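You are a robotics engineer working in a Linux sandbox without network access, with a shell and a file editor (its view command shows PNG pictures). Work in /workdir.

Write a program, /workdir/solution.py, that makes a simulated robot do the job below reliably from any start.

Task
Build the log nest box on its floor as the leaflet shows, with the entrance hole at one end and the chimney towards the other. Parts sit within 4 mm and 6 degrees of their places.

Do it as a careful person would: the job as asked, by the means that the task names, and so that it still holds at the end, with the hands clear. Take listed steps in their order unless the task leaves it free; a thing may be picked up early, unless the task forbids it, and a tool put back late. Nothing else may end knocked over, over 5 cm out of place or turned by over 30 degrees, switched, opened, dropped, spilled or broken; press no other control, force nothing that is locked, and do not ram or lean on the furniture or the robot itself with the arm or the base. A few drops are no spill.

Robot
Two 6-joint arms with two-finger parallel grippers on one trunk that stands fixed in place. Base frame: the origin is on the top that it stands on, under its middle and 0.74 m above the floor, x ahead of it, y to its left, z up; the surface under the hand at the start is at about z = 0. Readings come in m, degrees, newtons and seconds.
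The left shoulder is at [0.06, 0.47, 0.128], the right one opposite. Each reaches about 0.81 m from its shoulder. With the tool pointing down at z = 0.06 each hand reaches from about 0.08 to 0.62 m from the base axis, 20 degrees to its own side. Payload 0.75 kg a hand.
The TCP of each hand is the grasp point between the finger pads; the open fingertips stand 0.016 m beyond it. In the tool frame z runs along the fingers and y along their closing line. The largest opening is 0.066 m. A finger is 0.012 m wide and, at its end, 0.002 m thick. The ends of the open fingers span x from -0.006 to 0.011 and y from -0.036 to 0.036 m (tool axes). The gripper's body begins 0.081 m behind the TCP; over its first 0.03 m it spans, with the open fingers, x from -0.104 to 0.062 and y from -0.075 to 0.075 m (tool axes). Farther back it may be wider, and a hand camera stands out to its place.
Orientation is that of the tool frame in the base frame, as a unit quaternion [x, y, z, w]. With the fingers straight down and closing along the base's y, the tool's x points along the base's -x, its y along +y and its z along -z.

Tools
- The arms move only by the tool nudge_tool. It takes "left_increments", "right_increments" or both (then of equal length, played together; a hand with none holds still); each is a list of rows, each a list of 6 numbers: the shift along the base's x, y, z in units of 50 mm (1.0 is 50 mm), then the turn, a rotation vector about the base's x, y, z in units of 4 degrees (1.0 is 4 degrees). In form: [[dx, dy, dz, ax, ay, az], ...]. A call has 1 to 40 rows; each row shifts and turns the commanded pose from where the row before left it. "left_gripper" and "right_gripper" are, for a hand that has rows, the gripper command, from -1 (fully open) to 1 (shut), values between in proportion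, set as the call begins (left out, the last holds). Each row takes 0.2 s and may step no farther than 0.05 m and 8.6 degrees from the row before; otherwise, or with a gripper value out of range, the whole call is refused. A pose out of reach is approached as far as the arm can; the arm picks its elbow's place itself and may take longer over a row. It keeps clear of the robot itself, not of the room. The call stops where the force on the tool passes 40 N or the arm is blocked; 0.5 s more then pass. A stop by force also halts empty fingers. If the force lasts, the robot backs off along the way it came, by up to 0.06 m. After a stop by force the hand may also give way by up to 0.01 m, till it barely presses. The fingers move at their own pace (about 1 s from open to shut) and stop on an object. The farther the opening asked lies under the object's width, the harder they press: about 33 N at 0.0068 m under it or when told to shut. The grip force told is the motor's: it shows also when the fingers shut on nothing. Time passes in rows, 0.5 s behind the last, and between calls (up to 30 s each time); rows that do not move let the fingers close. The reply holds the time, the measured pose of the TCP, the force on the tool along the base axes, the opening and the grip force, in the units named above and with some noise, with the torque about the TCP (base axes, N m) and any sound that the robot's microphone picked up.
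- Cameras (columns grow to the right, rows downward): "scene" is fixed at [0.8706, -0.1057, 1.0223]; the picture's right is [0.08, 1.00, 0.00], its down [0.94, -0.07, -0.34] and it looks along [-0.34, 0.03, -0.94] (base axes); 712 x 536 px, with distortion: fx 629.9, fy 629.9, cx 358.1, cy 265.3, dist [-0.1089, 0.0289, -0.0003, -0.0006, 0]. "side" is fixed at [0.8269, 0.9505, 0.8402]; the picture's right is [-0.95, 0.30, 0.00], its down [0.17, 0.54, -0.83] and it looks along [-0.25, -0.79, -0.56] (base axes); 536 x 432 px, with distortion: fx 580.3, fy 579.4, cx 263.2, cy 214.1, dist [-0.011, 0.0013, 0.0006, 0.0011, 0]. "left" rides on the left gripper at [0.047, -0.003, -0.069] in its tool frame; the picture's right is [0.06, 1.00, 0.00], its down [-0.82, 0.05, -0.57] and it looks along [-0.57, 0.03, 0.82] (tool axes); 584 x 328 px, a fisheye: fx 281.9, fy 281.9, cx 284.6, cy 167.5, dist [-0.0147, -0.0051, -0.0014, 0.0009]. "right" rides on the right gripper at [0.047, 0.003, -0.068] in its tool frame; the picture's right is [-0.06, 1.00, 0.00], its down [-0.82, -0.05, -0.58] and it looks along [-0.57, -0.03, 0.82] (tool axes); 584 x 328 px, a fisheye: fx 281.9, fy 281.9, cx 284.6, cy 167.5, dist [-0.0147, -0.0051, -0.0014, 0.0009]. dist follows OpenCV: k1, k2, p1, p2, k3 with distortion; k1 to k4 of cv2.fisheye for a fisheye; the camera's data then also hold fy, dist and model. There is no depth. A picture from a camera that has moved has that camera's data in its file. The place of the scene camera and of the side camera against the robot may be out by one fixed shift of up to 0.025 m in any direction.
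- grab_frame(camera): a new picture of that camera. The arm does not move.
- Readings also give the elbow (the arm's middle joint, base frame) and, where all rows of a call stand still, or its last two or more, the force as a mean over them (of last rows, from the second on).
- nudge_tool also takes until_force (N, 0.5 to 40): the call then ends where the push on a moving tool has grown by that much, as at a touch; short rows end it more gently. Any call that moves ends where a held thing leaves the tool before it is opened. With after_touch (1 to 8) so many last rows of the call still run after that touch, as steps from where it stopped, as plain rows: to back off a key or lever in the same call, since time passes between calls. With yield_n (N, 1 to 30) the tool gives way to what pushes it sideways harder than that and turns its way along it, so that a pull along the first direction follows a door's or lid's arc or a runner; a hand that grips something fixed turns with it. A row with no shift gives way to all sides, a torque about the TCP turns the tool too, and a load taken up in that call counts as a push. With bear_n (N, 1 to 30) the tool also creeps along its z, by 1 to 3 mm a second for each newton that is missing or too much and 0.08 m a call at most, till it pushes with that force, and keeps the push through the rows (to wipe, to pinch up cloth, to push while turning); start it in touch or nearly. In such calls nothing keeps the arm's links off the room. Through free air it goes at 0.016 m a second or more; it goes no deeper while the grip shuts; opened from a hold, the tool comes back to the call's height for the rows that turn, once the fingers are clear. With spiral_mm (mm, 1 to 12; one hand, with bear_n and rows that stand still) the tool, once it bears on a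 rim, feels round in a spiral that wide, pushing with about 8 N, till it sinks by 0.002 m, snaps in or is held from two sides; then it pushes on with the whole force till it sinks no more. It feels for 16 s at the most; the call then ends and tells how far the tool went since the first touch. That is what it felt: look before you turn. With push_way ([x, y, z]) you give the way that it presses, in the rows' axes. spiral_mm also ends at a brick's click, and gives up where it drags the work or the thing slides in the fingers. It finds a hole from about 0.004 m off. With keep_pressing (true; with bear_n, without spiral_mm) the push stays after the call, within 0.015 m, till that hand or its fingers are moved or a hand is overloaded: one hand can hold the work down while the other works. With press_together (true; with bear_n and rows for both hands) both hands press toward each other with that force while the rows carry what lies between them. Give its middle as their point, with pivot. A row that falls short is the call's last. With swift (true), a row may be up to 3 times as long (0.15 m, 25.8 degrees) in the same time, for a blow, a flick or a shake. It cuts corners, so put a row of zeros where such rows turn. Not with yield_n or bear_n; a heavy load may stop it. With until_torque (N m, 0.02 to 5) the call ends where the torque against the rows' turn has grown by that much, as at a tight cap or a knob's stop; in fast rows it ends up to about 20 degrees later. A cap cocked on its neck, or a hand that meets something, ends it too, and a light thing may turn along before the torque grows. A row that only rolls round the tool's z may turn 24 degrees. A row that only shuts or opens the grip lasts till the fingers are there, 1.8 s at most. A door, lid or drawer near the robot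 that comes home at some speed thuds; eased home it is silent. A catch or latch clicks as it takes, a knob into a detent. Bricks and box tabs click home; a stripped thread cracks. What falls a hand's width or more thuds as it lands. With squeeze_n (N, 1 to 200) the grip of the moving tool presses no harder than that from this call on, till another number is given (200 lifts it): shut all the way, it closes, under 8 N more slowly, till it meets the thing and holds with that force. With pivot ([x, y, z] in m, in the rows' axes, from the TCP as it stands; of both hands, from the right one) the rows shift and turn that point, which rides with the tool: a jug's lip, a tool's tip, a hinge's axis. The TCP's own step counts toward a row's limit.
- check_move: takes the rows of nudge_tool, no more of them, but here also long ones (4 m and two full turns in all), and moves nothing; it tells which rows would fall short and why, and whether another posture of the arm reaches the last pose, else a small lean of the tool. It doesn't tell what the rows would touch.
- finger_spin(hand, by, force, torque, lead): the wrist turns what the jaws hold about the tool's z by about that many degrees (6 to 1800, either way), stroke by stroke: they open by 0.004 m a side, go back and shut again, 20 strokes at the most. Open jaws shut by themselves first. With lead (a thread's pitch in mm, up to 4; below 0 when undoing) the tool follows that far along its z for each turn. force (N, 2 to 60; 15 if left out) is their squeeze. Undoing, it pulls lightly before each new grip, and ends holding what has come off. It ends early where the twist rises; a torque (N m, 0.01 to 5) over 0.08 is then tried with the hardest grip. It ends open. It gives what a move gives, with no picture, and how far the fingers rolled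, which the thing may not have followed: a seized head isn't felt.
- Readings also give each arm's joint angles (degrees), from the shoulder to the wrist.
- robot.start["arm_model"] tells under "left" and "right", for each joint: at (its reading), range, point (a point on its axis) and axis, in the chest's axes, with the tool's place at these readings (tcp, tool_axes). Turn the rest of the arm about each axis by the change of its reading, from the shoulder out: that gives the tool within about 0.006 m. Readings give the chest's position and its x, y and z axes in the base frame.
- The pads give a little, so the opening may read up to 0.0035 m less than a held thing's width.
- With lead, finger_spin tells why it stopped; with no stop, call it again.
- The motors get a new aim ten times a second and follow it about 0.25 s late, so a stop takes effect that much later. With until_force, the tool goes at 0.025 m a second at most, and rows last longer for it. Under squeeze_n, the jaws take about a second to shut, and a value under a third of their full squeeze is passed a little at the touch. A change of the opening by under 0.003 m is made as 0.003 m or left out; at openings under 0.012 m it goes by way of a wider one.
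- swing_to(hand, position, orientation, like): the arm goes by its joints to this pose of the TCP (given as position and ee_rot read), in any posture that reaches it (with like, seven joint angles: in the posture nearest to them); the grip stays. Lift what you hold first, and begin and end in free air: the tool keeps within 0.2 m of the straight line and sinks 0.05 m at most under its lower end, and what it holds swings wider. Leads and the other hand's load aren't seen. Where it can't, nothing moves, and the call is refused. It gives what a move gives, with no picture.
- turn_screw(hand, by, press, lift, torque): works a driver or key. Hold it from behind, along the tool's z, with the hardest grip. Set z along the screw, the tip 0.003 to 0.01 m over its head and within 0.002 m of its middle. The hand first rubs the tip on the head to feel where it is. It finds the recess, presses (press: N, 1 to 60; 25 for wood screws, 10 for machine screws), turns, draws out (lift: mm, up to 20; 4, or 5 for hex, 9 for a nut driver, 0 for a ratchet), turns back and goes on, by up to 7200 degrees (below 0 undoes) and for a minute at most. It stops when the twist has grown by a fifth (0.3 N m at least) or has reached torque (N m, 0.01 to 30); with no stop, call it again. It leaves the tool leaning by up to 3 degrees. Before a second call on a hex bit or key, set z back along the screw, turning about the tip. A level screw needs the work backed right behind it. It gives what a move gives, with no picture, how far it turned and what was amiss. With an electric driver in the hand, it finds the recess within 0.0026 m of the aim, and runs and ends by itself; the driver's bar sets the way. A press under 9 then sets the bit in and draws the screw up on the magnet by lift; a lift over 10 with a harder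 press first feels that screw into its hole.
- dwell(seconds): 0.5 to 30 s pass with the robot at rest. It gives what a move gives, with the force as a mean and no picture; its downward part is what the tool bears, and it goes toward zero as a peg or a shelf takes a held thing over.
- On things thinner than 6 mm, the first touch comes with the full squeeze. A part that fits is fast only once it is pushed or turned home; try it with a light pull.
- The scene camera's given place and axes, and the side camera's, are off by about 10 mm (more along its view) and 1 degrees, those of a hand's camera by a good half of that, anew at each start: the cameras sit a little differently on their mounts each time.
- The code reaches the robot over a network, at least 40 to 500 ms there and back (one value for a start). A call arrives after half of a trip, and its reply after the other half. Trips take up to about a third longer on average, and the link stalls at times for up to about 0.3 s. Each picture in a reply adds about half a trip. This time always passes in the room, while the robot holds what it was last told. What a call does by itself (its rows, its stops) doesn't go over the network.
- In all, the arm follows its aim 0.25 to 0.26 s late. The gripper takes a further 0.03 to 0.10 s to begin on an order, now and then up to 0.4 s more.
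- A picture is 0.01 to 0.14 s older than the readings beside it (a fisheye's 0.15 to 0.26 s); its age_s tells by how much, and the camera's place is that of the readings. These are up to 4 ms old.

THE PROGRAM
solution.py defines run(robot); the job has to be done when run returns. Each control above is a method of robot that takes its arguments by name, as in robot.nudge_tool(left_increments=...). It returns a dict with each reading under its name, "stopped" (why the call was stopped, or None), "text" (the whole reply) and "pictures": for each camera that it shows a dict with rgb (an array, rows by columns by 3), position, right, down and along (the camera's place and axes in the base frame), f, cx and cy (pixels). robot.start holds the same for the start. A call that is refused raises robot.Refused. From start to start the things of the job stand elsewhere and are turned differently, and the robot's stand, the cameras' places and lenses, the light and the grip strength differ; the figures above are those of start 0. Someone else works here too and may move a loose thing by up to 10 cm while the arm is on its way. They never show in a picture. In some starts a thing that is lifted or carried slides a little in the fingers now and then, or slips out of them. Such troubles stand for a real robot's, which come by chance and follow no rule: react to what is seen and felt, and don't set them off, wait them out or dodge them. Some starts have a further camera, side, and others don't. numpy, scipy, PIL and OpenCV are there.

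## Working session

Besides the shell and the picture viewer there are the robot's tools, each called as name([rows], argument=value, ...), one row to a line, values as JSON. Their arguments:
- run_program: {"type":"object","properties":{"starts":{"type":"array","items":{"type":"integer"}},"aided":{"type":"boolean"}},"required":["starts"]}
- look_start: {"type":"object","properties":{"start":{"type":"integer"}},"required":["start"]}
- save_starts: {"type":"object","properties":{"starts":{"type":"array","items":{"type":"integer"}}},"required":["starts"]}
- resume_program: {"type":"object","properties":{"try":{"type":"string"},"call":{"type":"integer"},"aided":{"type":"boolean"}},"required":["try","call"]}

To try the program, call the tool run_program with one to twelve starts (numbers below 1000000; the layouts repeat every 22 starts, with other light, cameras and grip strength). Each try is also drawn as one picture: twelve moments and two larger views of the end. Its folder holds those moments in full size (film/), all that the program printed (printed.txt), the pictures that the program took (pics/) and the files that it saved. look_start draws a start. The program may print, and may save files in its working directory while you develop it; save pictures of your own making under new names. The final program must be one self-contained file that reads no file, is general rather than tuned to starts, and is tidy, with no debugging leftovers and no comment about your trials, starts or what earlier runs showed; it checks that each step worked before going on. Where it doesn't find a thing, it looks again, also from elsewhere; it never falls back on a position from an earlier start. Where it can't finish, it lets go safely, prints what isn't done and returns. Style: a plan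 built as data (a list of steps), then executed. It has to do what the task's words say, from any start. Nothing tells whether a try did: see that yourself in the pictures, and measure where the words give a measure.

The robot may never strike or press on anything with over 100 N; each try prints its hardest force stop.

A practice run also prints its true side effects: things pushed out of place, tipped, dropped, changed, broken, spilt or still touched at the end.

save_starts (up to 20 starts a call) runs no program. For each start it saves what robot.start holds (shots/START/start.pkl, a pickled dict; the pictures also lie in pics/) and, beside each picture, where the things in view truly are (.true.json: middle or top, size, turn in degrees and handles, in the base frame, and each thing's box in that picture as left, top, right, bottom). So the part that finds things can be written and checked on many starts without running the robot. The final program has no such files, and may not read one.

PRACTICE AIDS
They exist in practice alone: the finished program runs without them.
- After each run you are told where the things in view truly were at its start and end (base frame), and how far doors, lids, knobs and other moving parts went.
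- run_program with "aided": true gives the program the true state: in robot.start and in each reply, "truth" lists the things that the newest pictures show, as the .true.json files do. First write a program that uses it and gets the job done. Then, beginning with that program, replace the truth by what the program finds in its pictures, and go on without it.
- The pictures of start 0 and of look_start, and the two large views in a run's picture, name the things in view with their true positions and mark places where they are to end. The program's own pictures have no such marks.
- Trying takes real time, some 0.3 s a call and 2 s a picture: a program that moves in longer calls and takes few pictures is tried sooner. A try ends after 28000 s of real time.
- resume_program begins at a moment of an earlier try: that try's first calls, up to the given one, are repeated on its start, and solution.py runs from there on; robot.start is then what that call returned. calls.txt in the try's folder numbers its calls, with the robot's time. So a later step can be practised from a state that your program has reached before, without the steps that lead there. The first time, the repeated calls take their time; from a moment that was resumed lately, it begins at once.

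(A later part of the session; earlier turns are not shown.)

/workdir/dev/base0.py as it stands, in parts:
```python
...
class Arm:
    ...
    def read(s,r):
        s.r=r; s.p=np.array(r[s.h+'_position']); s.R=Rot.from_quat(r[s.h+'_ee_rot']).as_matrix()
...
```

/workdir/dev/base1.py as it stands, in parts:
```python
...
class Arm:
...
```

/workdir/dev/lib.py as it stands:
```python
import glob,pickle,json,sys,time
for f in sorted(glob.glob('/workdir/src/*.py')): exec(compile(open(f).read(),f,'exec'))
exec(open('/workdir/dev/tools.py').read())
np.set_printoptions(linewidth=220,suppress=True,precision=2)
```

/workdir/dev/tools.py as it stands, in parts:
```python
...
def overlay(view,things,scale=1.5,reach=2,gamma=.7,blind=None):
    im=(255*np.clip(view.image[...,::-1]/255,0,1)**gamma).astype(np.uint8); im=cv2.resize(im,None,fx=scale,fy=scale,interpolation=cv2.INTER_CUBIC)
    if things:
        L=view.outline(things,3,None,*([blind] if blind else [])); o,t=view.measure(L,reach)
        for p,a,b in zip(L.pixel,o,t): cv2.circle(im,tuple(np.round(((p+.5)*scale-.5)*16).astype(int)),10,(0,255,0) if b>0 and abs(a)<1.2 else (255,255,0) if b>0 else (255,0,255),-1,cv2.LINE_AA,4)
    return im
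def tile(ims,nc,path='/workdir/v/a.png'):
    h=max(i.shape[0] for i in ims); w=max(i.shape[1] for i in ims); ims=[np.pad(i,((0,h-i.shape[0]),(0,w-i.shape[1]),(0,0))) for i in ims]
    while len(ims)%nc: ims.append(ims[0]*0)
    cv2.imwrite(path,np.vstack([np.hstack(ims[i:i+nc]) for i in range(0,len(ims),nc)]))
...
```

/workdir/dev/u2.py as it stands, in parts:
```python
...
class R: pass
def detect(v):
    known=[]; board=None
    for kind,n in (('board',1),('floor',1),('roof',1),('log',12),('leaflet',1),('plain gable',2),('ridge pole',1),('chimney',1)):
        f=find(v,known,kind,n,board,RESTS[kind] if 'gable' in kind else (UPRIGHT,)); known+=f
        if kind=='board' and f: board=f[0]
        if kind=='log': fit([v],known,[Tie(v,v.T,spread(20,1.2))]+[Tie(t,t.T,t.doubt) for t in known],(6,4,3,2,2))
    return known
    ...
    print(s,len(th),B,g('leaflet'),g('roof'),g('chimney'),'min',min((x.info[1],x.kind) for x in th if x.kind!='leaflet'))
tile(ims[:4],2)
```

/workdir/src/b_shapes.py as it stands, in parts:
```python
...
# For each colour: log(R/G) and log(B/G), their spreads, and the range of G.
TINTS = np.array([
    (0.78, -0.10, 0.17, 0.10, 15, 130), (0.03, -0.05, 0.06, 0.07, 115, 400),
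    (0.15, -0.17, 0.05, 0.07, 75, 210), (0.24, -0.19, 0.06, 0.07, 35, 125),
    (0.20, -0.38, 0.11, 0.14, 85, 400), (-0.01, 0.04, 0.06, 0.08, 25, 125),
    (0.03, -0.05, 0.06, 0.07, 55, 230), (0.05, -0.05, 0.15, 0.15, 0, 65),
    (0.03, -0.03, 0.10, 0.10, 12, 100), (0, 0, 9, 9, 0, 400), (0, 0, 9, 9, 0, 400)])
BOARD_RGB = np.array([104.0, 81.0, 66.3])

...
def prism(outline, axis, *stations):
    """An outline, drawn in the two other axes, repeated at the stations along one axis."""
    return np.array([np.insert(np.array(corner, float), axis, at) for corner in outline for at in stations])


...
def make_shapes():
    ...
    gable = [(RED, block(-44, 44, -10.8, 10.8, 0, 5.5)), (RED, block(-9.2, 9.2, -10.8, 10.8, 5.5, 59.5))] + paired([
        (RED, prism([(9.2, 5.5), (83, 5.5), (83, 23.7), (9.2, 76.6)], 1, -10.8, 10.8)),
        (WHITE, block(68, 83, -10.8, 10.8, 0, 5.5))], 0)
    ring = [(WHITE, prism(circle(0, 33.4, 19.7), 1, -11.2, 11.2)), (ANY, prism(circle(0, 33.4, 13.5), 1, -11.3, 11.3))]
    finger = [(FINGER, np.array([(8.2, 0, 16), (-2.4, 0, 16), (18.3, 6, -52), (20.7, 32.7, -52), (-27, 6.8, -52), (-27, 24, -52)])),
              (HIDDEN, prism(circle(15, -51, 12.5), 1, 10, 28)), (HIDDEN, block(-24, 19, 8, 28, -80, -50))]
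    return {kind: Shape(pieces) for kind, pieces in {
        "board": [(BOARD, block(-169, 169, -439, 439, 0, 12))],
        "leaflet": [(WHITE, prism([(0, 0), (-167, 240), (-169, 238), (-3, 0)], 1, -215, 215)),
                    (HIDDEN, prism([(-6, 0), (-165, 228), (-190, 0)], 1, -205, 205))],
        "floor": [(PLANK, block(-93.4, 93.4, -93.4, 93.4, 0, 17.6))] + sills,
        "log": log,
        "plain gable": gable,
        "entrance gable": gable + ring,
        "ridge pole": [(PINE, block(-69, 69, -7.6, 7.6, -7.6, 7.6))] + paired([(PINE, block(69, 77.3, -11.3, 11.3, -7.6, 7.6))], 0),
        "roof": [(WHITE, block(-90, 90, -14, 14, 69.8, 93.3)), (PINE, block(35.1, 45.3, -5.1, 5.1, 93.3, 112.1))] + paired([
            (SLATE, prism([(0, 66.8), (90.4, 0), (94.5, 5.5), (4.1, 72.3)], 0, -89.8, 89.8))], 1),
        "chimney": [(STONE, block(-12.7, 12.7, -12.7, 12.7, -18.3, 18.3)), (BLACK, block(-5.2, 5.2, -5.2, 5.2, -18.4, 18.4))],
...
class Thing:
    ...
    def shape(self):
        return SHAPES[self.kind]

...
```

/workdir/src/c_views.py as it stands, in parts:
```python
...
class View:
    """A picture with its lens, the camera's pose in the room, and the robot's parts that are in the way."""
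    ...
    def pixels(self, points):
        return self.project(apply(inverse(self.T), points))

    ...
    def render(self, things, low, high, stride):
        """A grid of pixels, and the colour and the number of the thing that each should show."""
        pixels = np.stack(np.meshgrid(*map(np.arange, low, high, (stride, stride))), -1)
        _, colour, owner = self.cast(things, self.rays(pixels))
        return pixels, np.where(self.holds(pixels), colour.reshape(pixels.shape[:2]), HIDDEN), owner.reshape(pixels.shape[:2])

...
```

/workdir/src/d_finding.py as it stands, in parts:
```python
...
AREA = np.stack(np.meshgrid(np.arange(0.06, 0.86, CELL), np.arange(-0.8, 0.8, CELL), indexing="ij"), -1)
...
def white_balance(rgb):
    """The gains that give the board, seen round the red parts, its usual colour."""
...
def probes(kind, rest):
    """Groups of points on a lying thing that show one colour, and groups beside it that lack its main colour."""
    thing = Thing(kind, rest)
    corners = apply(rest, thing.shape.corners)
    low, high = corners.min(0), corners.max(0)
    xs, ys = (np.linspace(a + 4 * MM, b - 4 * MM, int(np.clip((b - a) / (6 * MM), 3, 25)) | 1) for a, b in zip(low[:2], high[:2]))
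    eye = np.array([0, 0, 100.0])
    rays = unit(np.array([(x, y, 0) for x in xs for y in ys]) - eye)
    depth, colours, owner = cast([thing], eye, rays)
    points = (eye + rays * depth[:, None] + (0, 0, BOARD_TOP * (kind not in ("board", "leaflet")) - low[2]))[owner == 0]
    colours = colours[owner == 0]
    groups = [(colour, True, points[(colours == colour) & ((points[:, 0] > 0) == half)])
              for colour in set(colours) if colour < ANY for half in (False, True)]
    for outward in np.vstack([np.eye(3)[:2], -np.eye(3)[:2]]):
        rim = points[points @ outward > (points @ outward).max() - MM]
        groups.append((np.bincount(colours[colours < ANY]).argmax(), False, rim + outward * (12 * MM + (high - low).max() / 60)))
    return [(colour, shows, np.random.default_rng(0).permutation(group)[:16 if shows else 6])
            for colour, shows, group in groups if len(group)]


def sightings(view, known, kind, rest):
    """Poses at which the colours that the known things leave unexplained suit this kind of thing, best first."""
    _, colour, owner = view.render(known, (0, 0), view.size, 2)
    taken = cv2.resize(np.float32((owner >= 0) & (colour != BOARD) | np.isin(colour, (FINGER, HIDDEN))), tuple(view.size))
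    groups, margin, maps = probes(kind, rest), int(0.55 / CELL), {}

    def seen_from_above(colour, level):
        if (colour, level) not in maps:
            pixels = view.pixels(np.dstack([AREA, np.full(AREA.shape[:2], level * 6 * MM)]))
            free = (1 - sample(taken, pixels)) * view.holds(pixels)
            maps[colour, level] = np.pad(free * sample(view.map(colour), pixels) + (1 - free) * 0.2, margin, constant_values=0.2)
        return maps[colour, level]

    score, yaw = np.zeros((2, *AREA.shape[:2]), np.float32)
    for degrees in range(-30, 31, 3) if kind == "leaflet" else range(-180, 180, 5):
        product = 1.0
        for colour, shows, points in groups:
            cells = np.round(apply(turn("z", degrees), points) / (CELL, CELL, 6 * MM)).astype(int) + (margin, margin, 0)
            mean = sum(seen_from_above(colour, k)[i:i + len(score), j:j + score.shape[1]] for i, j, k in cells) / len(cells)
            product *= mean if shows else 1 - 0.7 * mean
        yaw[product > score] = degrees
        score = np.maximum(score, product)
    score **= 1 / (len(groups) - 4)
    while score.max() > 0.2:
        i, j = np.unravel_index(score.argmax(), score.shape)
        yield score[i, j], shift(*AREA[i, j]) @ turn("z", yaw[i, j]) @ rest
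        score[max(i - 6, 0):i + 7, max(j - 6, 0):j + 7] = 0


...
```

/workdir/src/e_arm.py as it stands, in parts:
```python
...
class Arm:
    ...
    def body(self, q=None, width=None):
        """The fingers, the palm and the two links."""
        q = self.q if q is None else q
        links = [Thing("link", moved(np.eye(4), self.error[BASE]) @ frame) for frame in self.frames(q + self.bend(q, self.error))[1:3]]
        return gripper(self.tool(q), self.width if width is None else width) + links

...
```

```bash
cd /workdir; cat > dev/u3.py <<'E'
exec(open('/workdir/dev/lib.py').read())
ims=[]
for s in (2,8,12,14,16,20):
    st=pickle.load(open(f'shots/{s}/start.pkl','rb')); p=st['pictures']['scene']; b=white_balance(p['rgb']); v=View(p,b)
    c=v.pixels(np.array([.47,.2,.03])).astype(int); x0,y0=np.clip(c-110,0,v.size-220); sl=np.s_[y0:y0+220,x0:x0+220]
    im=overlay(v,[],1.)[sl]
    m1=np.dstack([v.map(k) for k in (STONE,WHITE,PINE)])[sl]; m2=np.dstack([v.map(k) for k in (BLACK,SLATE,RED)])[sl]
    ims+=[im,(m1*255).astype(np.uint8),(m2*255).astype(np.uint8)]
tile(ims,6)
E
python3 dev/u3.py
```

```text
(no output)
```

View /workdir/v/a.png

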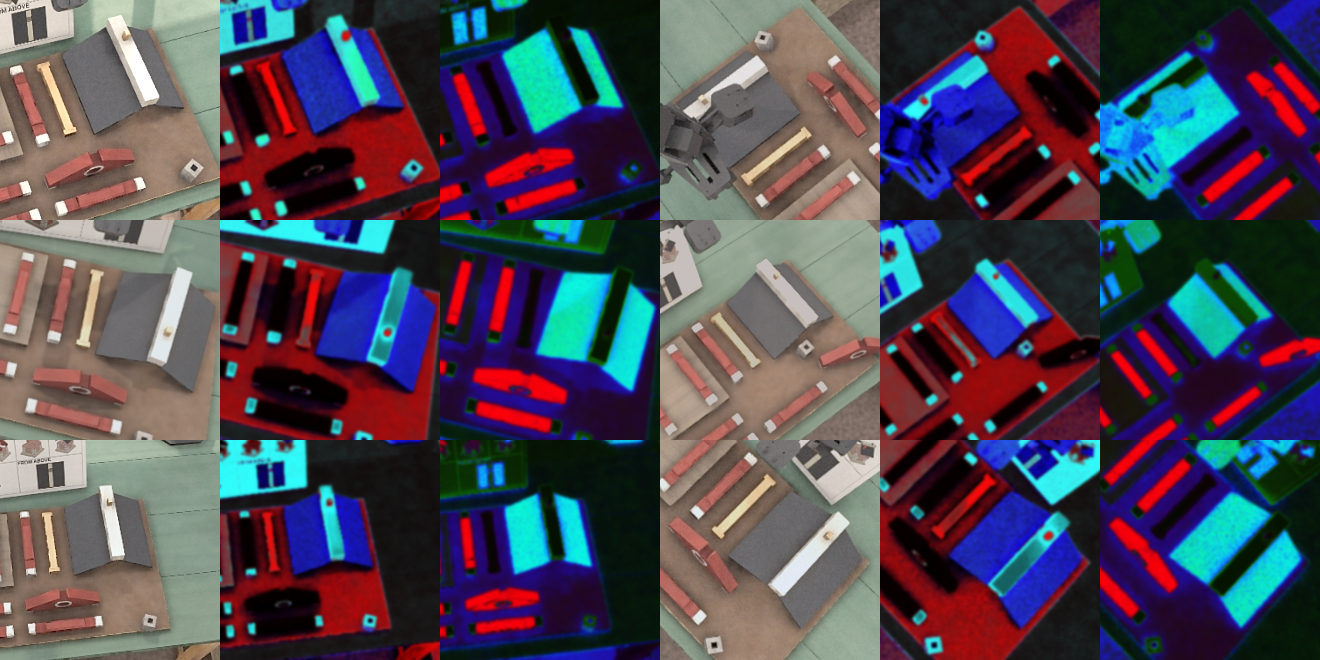

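```bash
cd /workdir; python3 - <<'E'
s=open('src/d_finding.py').read()
s=s.replace('def sightings(view, known, kind, rest):','def sightings(view, known, kind, rest, board):')
s=s.replace('''    score **= 1 / (len(groups) - 4)
''','''    score **= 1 / (len(groups) - 4)
    if board is not None:
        outside = (np.abs((AREA - board.T[:2, 3]) @ board.T[:2, :2]) - board.shape.high[:2]).max(2)
        score *= np.clip(1.2 - outside / 0.3, 0, 1)
''')
s=s.replace('sightings(view, known, kind, rest):','sightings(view, known, kind, rest, board):')
open('src/d_finding.py','w').write(s)
E
cat > dev/u4.py <<'E'
exec(open('/workdir/dev/u2.py').read().split('ims=[]')[0])
out={}
for s in map(int,sys.argv[2:]):
    st=pickle.load(open(f'shots/{s}/start.pkl','rb')); p=st['pictures']['scene']; b=white_balance(p['rgb']); v=View(p,b)
    r=R(); r.start=st; v.screens=Arm(r,'left').body()+Arm(r,'right').body()
    th=detect(v); px,c,o=v.render(th,(0,0),v.size,1); L=np.log(v.image+4); F=np.dstack([L[...,0]-L[...,1],L[...,2]-L[...,1],v.image[...,1]])
    for k,t in enumerate(th):
        for col in set(t.shape.colours):
            if col>=ANY or (t.kind=='chimney' and t.T[0,3]<.5) or (t.kind=='ridge pole' and abs(t.T[0,3]-.43)>.08): continue
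            m=cv2.erode(np.uint8((c==col)&(o==k)),np.ones((2,2)))>0
            if m.sum()>3: out.setdefault((t.kind,col),{}).setdefault(s,[]).append(F[m])
pickle.dump(out,open(sys.argv[1],'wb'))
E
(python3 dev/u4.py /tmp/a.pkl $(seq 0 19) & python3 dev/u4.py /tmp/b.pkl $(seq 20 39); wait); python3 - <<'E'
import pickle,numpy as np
np.set_printoptions(linewidth=220,suppress=True,precision=2)
a=pickle.load(open('/tmp/a.pkl','rb')); b=pickle.load(open('/tmp/b.pkl','rb'))
for k in a:
    d={**a[k],**b.get(k,{})}; M=np.array([np.median(np.vstack(v),0) for v in d.values()]); A=np.vstack([np.vstack(v) for v in d.values()])
    print(k[0],k[1],len(d),'medians',*[np.percentile(M[:,i],[3,50,97]) for i in range(3)],'px',*[np.percentile(A[:,i],[10,90]) for i in range(3)])
E
```

```text
board 3 40 medians [0.19 0.25 0.26] [-0.2  -0.19 -0.16] [72.14 76.13 93.57] px [0.2  0.28] [-0.22 -0.15] [ 50.13 105.06]
floor 0 40 medians [0.72 0.74 0.76] [-0.12 -0.11 -0.1 ] [66.3  73.67 78.93] px [0.65 0.8 ] [-0.14 -0.09] [57.35 83.55]
floor 1 40 medians [-0.01  0.04  0.07] [-0.07 -0.04 -0.01] [172.23 215.54 243.16] px [-0.    0.09] [-0.08 -0.  ] [151.07 241.17]
floor 2 40 medians [0.15 0.16 0.17] [-0.17 -0.16 -0.15] [107.21 117.09 128.74] px [0.14 0.19] [-0.18 -0.14] [ 86.96 133.66]
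roof 1 40 medians [-0.03  0.03  0.06] [-0.07 -0.03  0.01] [172.23 222.87 250.2 ] px [-0.02  0.07] [-0.08  0.01] [148.11 243.33]
roof 4 39 medians [-0.03  0.15  0.21] [-0.3  -0.23  0.05] [110.93 152.46 225.47] px [0.   0.23] [-0.33 -0.01] [100.43 225.87]
roof 5 40 medians [0.01 0.03 0.04] [0.01 0.02 0.03] [65.6  71.51 78.35] px [0.   0.05] [-0.01  0.04] [62.3  78.11]
log 0 40 medians [0.72 0.74 0.76] [-0.12 -0.11 -0.1 ] [64.54 71.74 78.42] px [0.65 0.8 ] [-0.14 -0.08] [47.36 81.92]
log 1 40 medians [-0.02  0.04  0.07] [-0.07 -0.03  0.01] [170.62 216.8  242.15] px [-0.01  0.09] [-0.08  0.  ] [125.62 242.36]
leaflet 1 32 medians [0.04 0.06 0.07] [-0.08 -0.06 -0.03] [149.28 173.4  202.11] px [-0.01  0.16] [-0.15 -0.03] [ 73.75 205.81]
plain gable 0 40 medians [0.73 0.76 0.78] [-0.13 -0.11 -0.11] [36.89 59.89 74.67] px [0.62 0.83] [-0.15 -0.08] [31.79 79.16]
plain gable 1 5 medians [0.07 0.17 0.28] [-0.17 -0.1  -0.08] [58.36 73.08 91.67] px [-0.01  0.34] [-0.2  -0.01] [ 37.65 214.36]
ridge pole 4 34 medians [0.12 0.19 0.26] [-0.35 -0.31 -0.21] [ 96.   191.6  206.19] px [0.11 0.27] [-0.37 -0.22] [ 91.67 210.62]
chimney 6 31 medians [0.06 0.08 0.11] [-0.1  -0.07 -0.04] [ 74.75 150.61 177.59] px [0.06 0.13] [-0.11 -0.05] [ 63.22 183.24]
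chimney 7 30 medians [0.06 0.12 0.21] [-0.25 -0.12 -0.07] [12.82 29.06 50.57] px [0.06 0.23] [-0.28 -0.06] [12.29 65.81]
```

```bash
cd /workdir; python3 - <<'E'
s=open('src/b_shapes.py').read()
a=s.index('TINTS = '); b=s.index('BOARD_RGB')
s=s[:a]+'''TINTS = np.array([
    (0.76, -0.11, 0.16, 0.10, 15, 130), (0.04, -0.04, 0.06, 0.06, 120, 400),
    (0.16, -0.165, 0.04, 0.06, 80, 190), (0.24, -0.19, 0.05, 0.06, 35, 120),
    (0.18, -0.32, 0.07, 0.07, 130, 400), (0.02, 0.02, 0.05, 0.05, 25, 110),
    (0.08, -0.07, 0.045, 0.05, 100, 200), (0.12, -0.12, 0.15, 0.15, 0, 60),
    (0.03, -0.03, 0.10, 0.10, 12, 100), (0, 0, 9, 9, 0, 400), (0, 0, 9, 9, 0, 400)])
'''+s[b:]
s=s.replace("BOARD_RGB = np.array([104.0, 81.0, 66.3])","BOARD_RGB = np.array([104.0, 81.0, 66.3])")
open('src/b_shapes.py','w').write(s)
E
sed -i 's/tile(ims\[:4\],2)/tile(ims[:4],2)/' dev/u2.py
(python3 dev/u2.py $(seq 0 10) > /tmp/a & python3 dev/u2.py $(seq 11 21) >/tmp/b; wait; cat /tmp/a /tmp/b)
```

```text
0 19 []  roof(427,260,-179)(0.78, 0.77) chim(552,266,118)(0.84, 0.59) min (0.53, 'board')
1 20 [] leaf(278,-86,4)(0.76, 0.41) roof(427,260,-179)(0.82, 0.84) chim(593,161,-173)(0.59, 0.55) min (0.51, 'board')
2 20 [] leaf(274,3,-1)(0.88, 0.39) roof(427,261,-179)(0.88, 0.75) chim(646,307,-159)(0.86, 0.56) min (0.52, 'board')
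3 20 [] leaf(267,-29,0)(0.63, 0.43) roof(426,263,-179)(0.73, 0.53) chim(708,-32,95)(0.69, 0.31) min (0.31, 'chimney')
4 20 [] leaf(291,-137,-3)(0.77, 0.43) roof(431,260,179)(0.93, 0.63) chim(617,282,159)(0.79, 0.44) min (0.44, 'chimney')
5 20 [] leaf(269,29,1)(0.69, 0.47) roof(427,260,-179)(0.89, 0.82) chim(617,325,160)(0.68, 0.62) min (0.46, 'ridge pole')
6 20 [] leaf(267,46,0)(0.67, 0.43) roof(421,253,-179)(0.93, 0.63) chim(551,310,0)(0.85, 0.53) min (0.53, 'board')
7 19 [('log', 27)]  roof(431,263,179)(0.59, 0.74) chim(626,261,97)(0.8, 0.57) min (0.55, 'plain gable')
8 20 [] leaf(276,-17,2)(0.59, 0.47) roof(432,263,0)(0.82, 0.33) chim(244,-319,-94)(0.75, 0.33) min (0.33, 'chimney')
9 20 [('ridge pole', 17)] leaf(317,-24,-20)(0.35, 0.43) roof(420,259,-178)(0.86, 0.75) chim(639,339,-104)(0.75, 0.57) min (0.42, 'ridge pole')
10 19 []  roof(426,259,179)(0.74, 0.83) chim(660,271,15)(0.81, 0.63) min (0.47, 'plain gable')
11 20 [] leaf(265,-22,-3)(0.67, 0.38) roof(427,261,-179)(0.94, 0.67) chim(559,266,-80)(0.69, 0.56) min (0.31, 'ridge pole')
12 20 [] leaf(291,12,-5)(0.39, 0.4) roof(440,254,171)(0.86, 0.66) chim(658,249,-5)(0.68, 0.64) min (0.53, 'board')
13 20 [] leaf(277,11,-7)(0.87, 0.4) roof(427,261,-179)(0.9, 0.74) chim(660,286,-92)(0.84, 0.63) min (0.53, 'board')
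14 20 [] leaf(251,-19,0)(0.81, 0.51) roof(422,258,-178)(0.95, 0.76) chim(541,232,-175)(0.81, 0.54) min (0.29, 'ridge pole')
15 20 [('log', 15)] leaf(272,23,10)(0.5, 0.43) roof(423,262,-178)(0.81, 0.7) chim(587,341,-169)(0.54, 0.5) min (0.5, 'chimney')
16 20 [('plain gable', 35)] leaf(287,-32,0)(0.62, 0.35) roof(419,213,179)(0.92, 0.74) chim(651,269,-92)(0.62, 0.52) min (0.43, 'plain gable')
17 20 [] leaf(280,35,2)(0.72, 0.4) roof(421,261,-178)(0.94, 0.78) chim(649,266,158)(0.82, 0.52) min (0.52, 'board')
18 20 [] leaf(261,0,-1)(0.7, 0.5) roof(431,260,179)(0.94, 0.65) chim(553,250,-165)(0.81, 0.61) min (0.49, 'board')
19 19 []  roof(427,260,-179)(0.91, 0.67) chim(615,338,-121)(0.75, 0.37) min (0.37, 'chimney')
20 20 [('plain gable', 27)] leaf(261,-52,-6)(0.9, 0.39) roof(430,260,0)(0.74, 0.64) chim(659,254,152)(0.7, 0.51) min (0.51, 'board')
21 20 [] leaf(228,73,18)(0.5, 0.37) roof(428,261,179)(0.86, 0.71) chim(662,252,152)(0.71, 0.51) min (0.51, 'chimney')
```

```bash
cd /workdir; python3 dev/u2.py 8 9 16 21 >/dev/null
```

```text
(no output)
```

View /workdir/v/a.png

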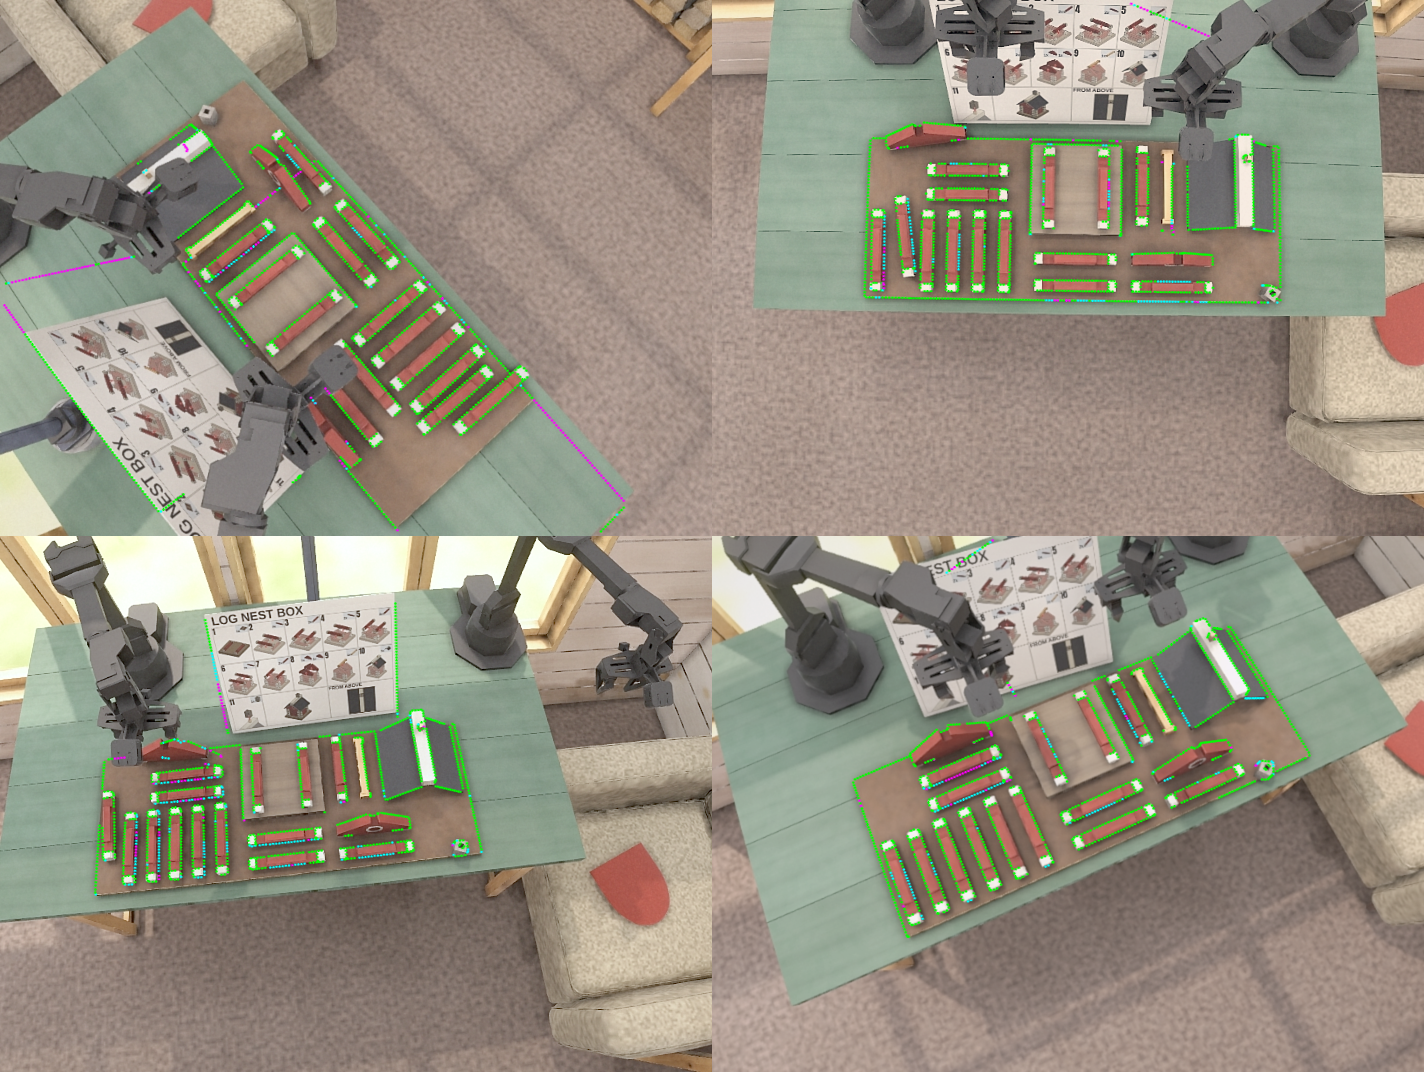

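```bash
cd /workdir; python3 - <<'E'
s=open('src/b_shapes.py').read()
s=s.replace("prism([(0, 0), (-167, 240), (-169, 238), (-3, 0)], 1, -215, 215)","prism([(-2, 3), (-167, 240), (-168, 239), (-3, 2.5)], 1, -215, 215)")
s=s.replace("prism([(-6, 0), (-165, 228), (-190, 0)], 1, -205, 205)","prism([(-16, 0), (-167, 215), (-190, 0)], 1, -195, 195)")
open('src/b_shapes.py','w').write(s)
s=open('src/d_finding.py').read()
s=s.replace("np.random.default_rng(0).permutation(group)[:16 if shows else 6])","np.random.default_rng(0).permutation(group)[:most if shows else most // 3])")
s=s.replace('''    return [(colour, shows, np.random''','''    most = 18 if (high - low).max() < 0.3 else 90
    return [(colour, shows, np.random''')
open('src/d_finding.py','w').write(s)
E
(python3 dev/u2.py $(seq 0 10) > /tmp/a & python3 dev/u2.py $(seq 11 21) >/tmp/b; wait; cat /tmp/a /tmp/b | cut -d' ' -f1-20 | sed 's/ min.*//')
```

```text
0 20 [] leaf(278,-119,1)(0.96, 0.3) roof(427,260,-179)(0.78, 0.78) chim(552,266,-61)(0.84, 0.59)
1 20 [] leaf(280,-85,5)(0.62, 0.43) roof(427,260,-179)(0.82, 0.83) chim(593,161,8)(0.61, 0.54)
2 19 []  roof(427,261,-179)(0.88, 0.76) chim(646,306,-159)(0.86, 0.56)
3 20 [] leaf(266,-26,0)(0.94, 0.43) roof(426,261,-179)(0.9, 0.75) chim(643,310,-148)(0.75, 0.53)
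4 20 [] leaf(292,-137,-3)(0.63, 0.42) roof(431,260,179)(0.92, 0.64) chim(617,283,-125)(0.6, 0.44)
5 20 [] leaf(280,37,3)(0.62, 0.37) roof(428,260,-179)(0.88, 0.83) chim(617,325,161)(0.74, 0.62)
6 20 [] leaf(266,-55,0)(0.86, 0.35) roof(421,253,-179)(0.93, 0.64) chim(551,310,179)(0.85, 0.53)
7 20 [('log', 27)] leaf(292,-95,3)(0.61, 0.25) roof(431,263,179)(0.6, 0.75) chim(626,262,93)(0.73, 0.56)
8 20 [] leaf(278,-113,2)(0.64, 0.38) roof(430,262,0)(0.89, 0.44) chim(560,334,-149)(0.86, 0.47)
9 20 [] leaf(298,-123,1)(0.72, 0.38) roof(424,259,-178)(0.86, 0.76) chim(643,339,-175)(0.73, 0.57)
10 20 [] leaf(278,-71,0)(0.64, 0.29) roof(426,259,0)(0.69, 0.83) chim(660,271,-164)(0.88, 0.64)
11 20 [] leaf(275,-23,-1)(0.94, 0.25) roof(427,261,-179)(0.94, 0.67) chim(559,266,-80)(0.69, 0.56)
12 20 [] leaf(285,35,3)(0.6, 0.28) roof(440,254,171)(0.87, 0.67) chim(658,249,-4)(0.63, 0.64)
13 20 [] leaf(280,8,-8)(0.63, 0.34) roof(427,261,-179)(0.9, 0.76) chim(660,286,-93)(0.83, 0.62)
14 20 [] leaf(254,-66,-1)(0.56, 0.31) roof(422,258,-178)(0.95, 0.77) chim(541,232,-174)(0.81, 0.55)
15 20 [] leaf(291,-1,5)(0.87, 0.27) roof(423,260,-178)(0.81, 0.71) chim(587,338,-72)(0.5, 0.51)
16 20 [] leaf(278,-24,2)(0.72, 0.27) roof(419,213,179)(0.92, 0.75) chim(650,268,-91)(0.59, 0.52)
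17 20 [] leaf(282,-9,2)(0.71, 0.28) roof(421,261,-178)(0.94, 0.8) chim(649,266,158)(0.82, 0.52)
18 20 [] leaf(259,-35,-1)(0.83, 0.38) roof(431,260,179)(0.95, 0.67) chim(553,250,-165)(0.81, 0.6)
19 20 [] leaf(284,-21,1)(0.78, 0.28) roof(427,260,-179)(0.91, 0.68) chim(615,338,-121)(0.75, 0.37)
20 20 [('plain gable', 27)] leaf(260,-52,-6)(0.71, 0.29) roof(430,260,179)(0.81, 0.64) chim(659,254,144)(0.84, 0.52)
21 20 [] leaf(286,-111,-4)(0.61, 0.28) roof(428,261,179)(0.86, 0.72) chim(662,252,-27)(0.71, 0.51)
```

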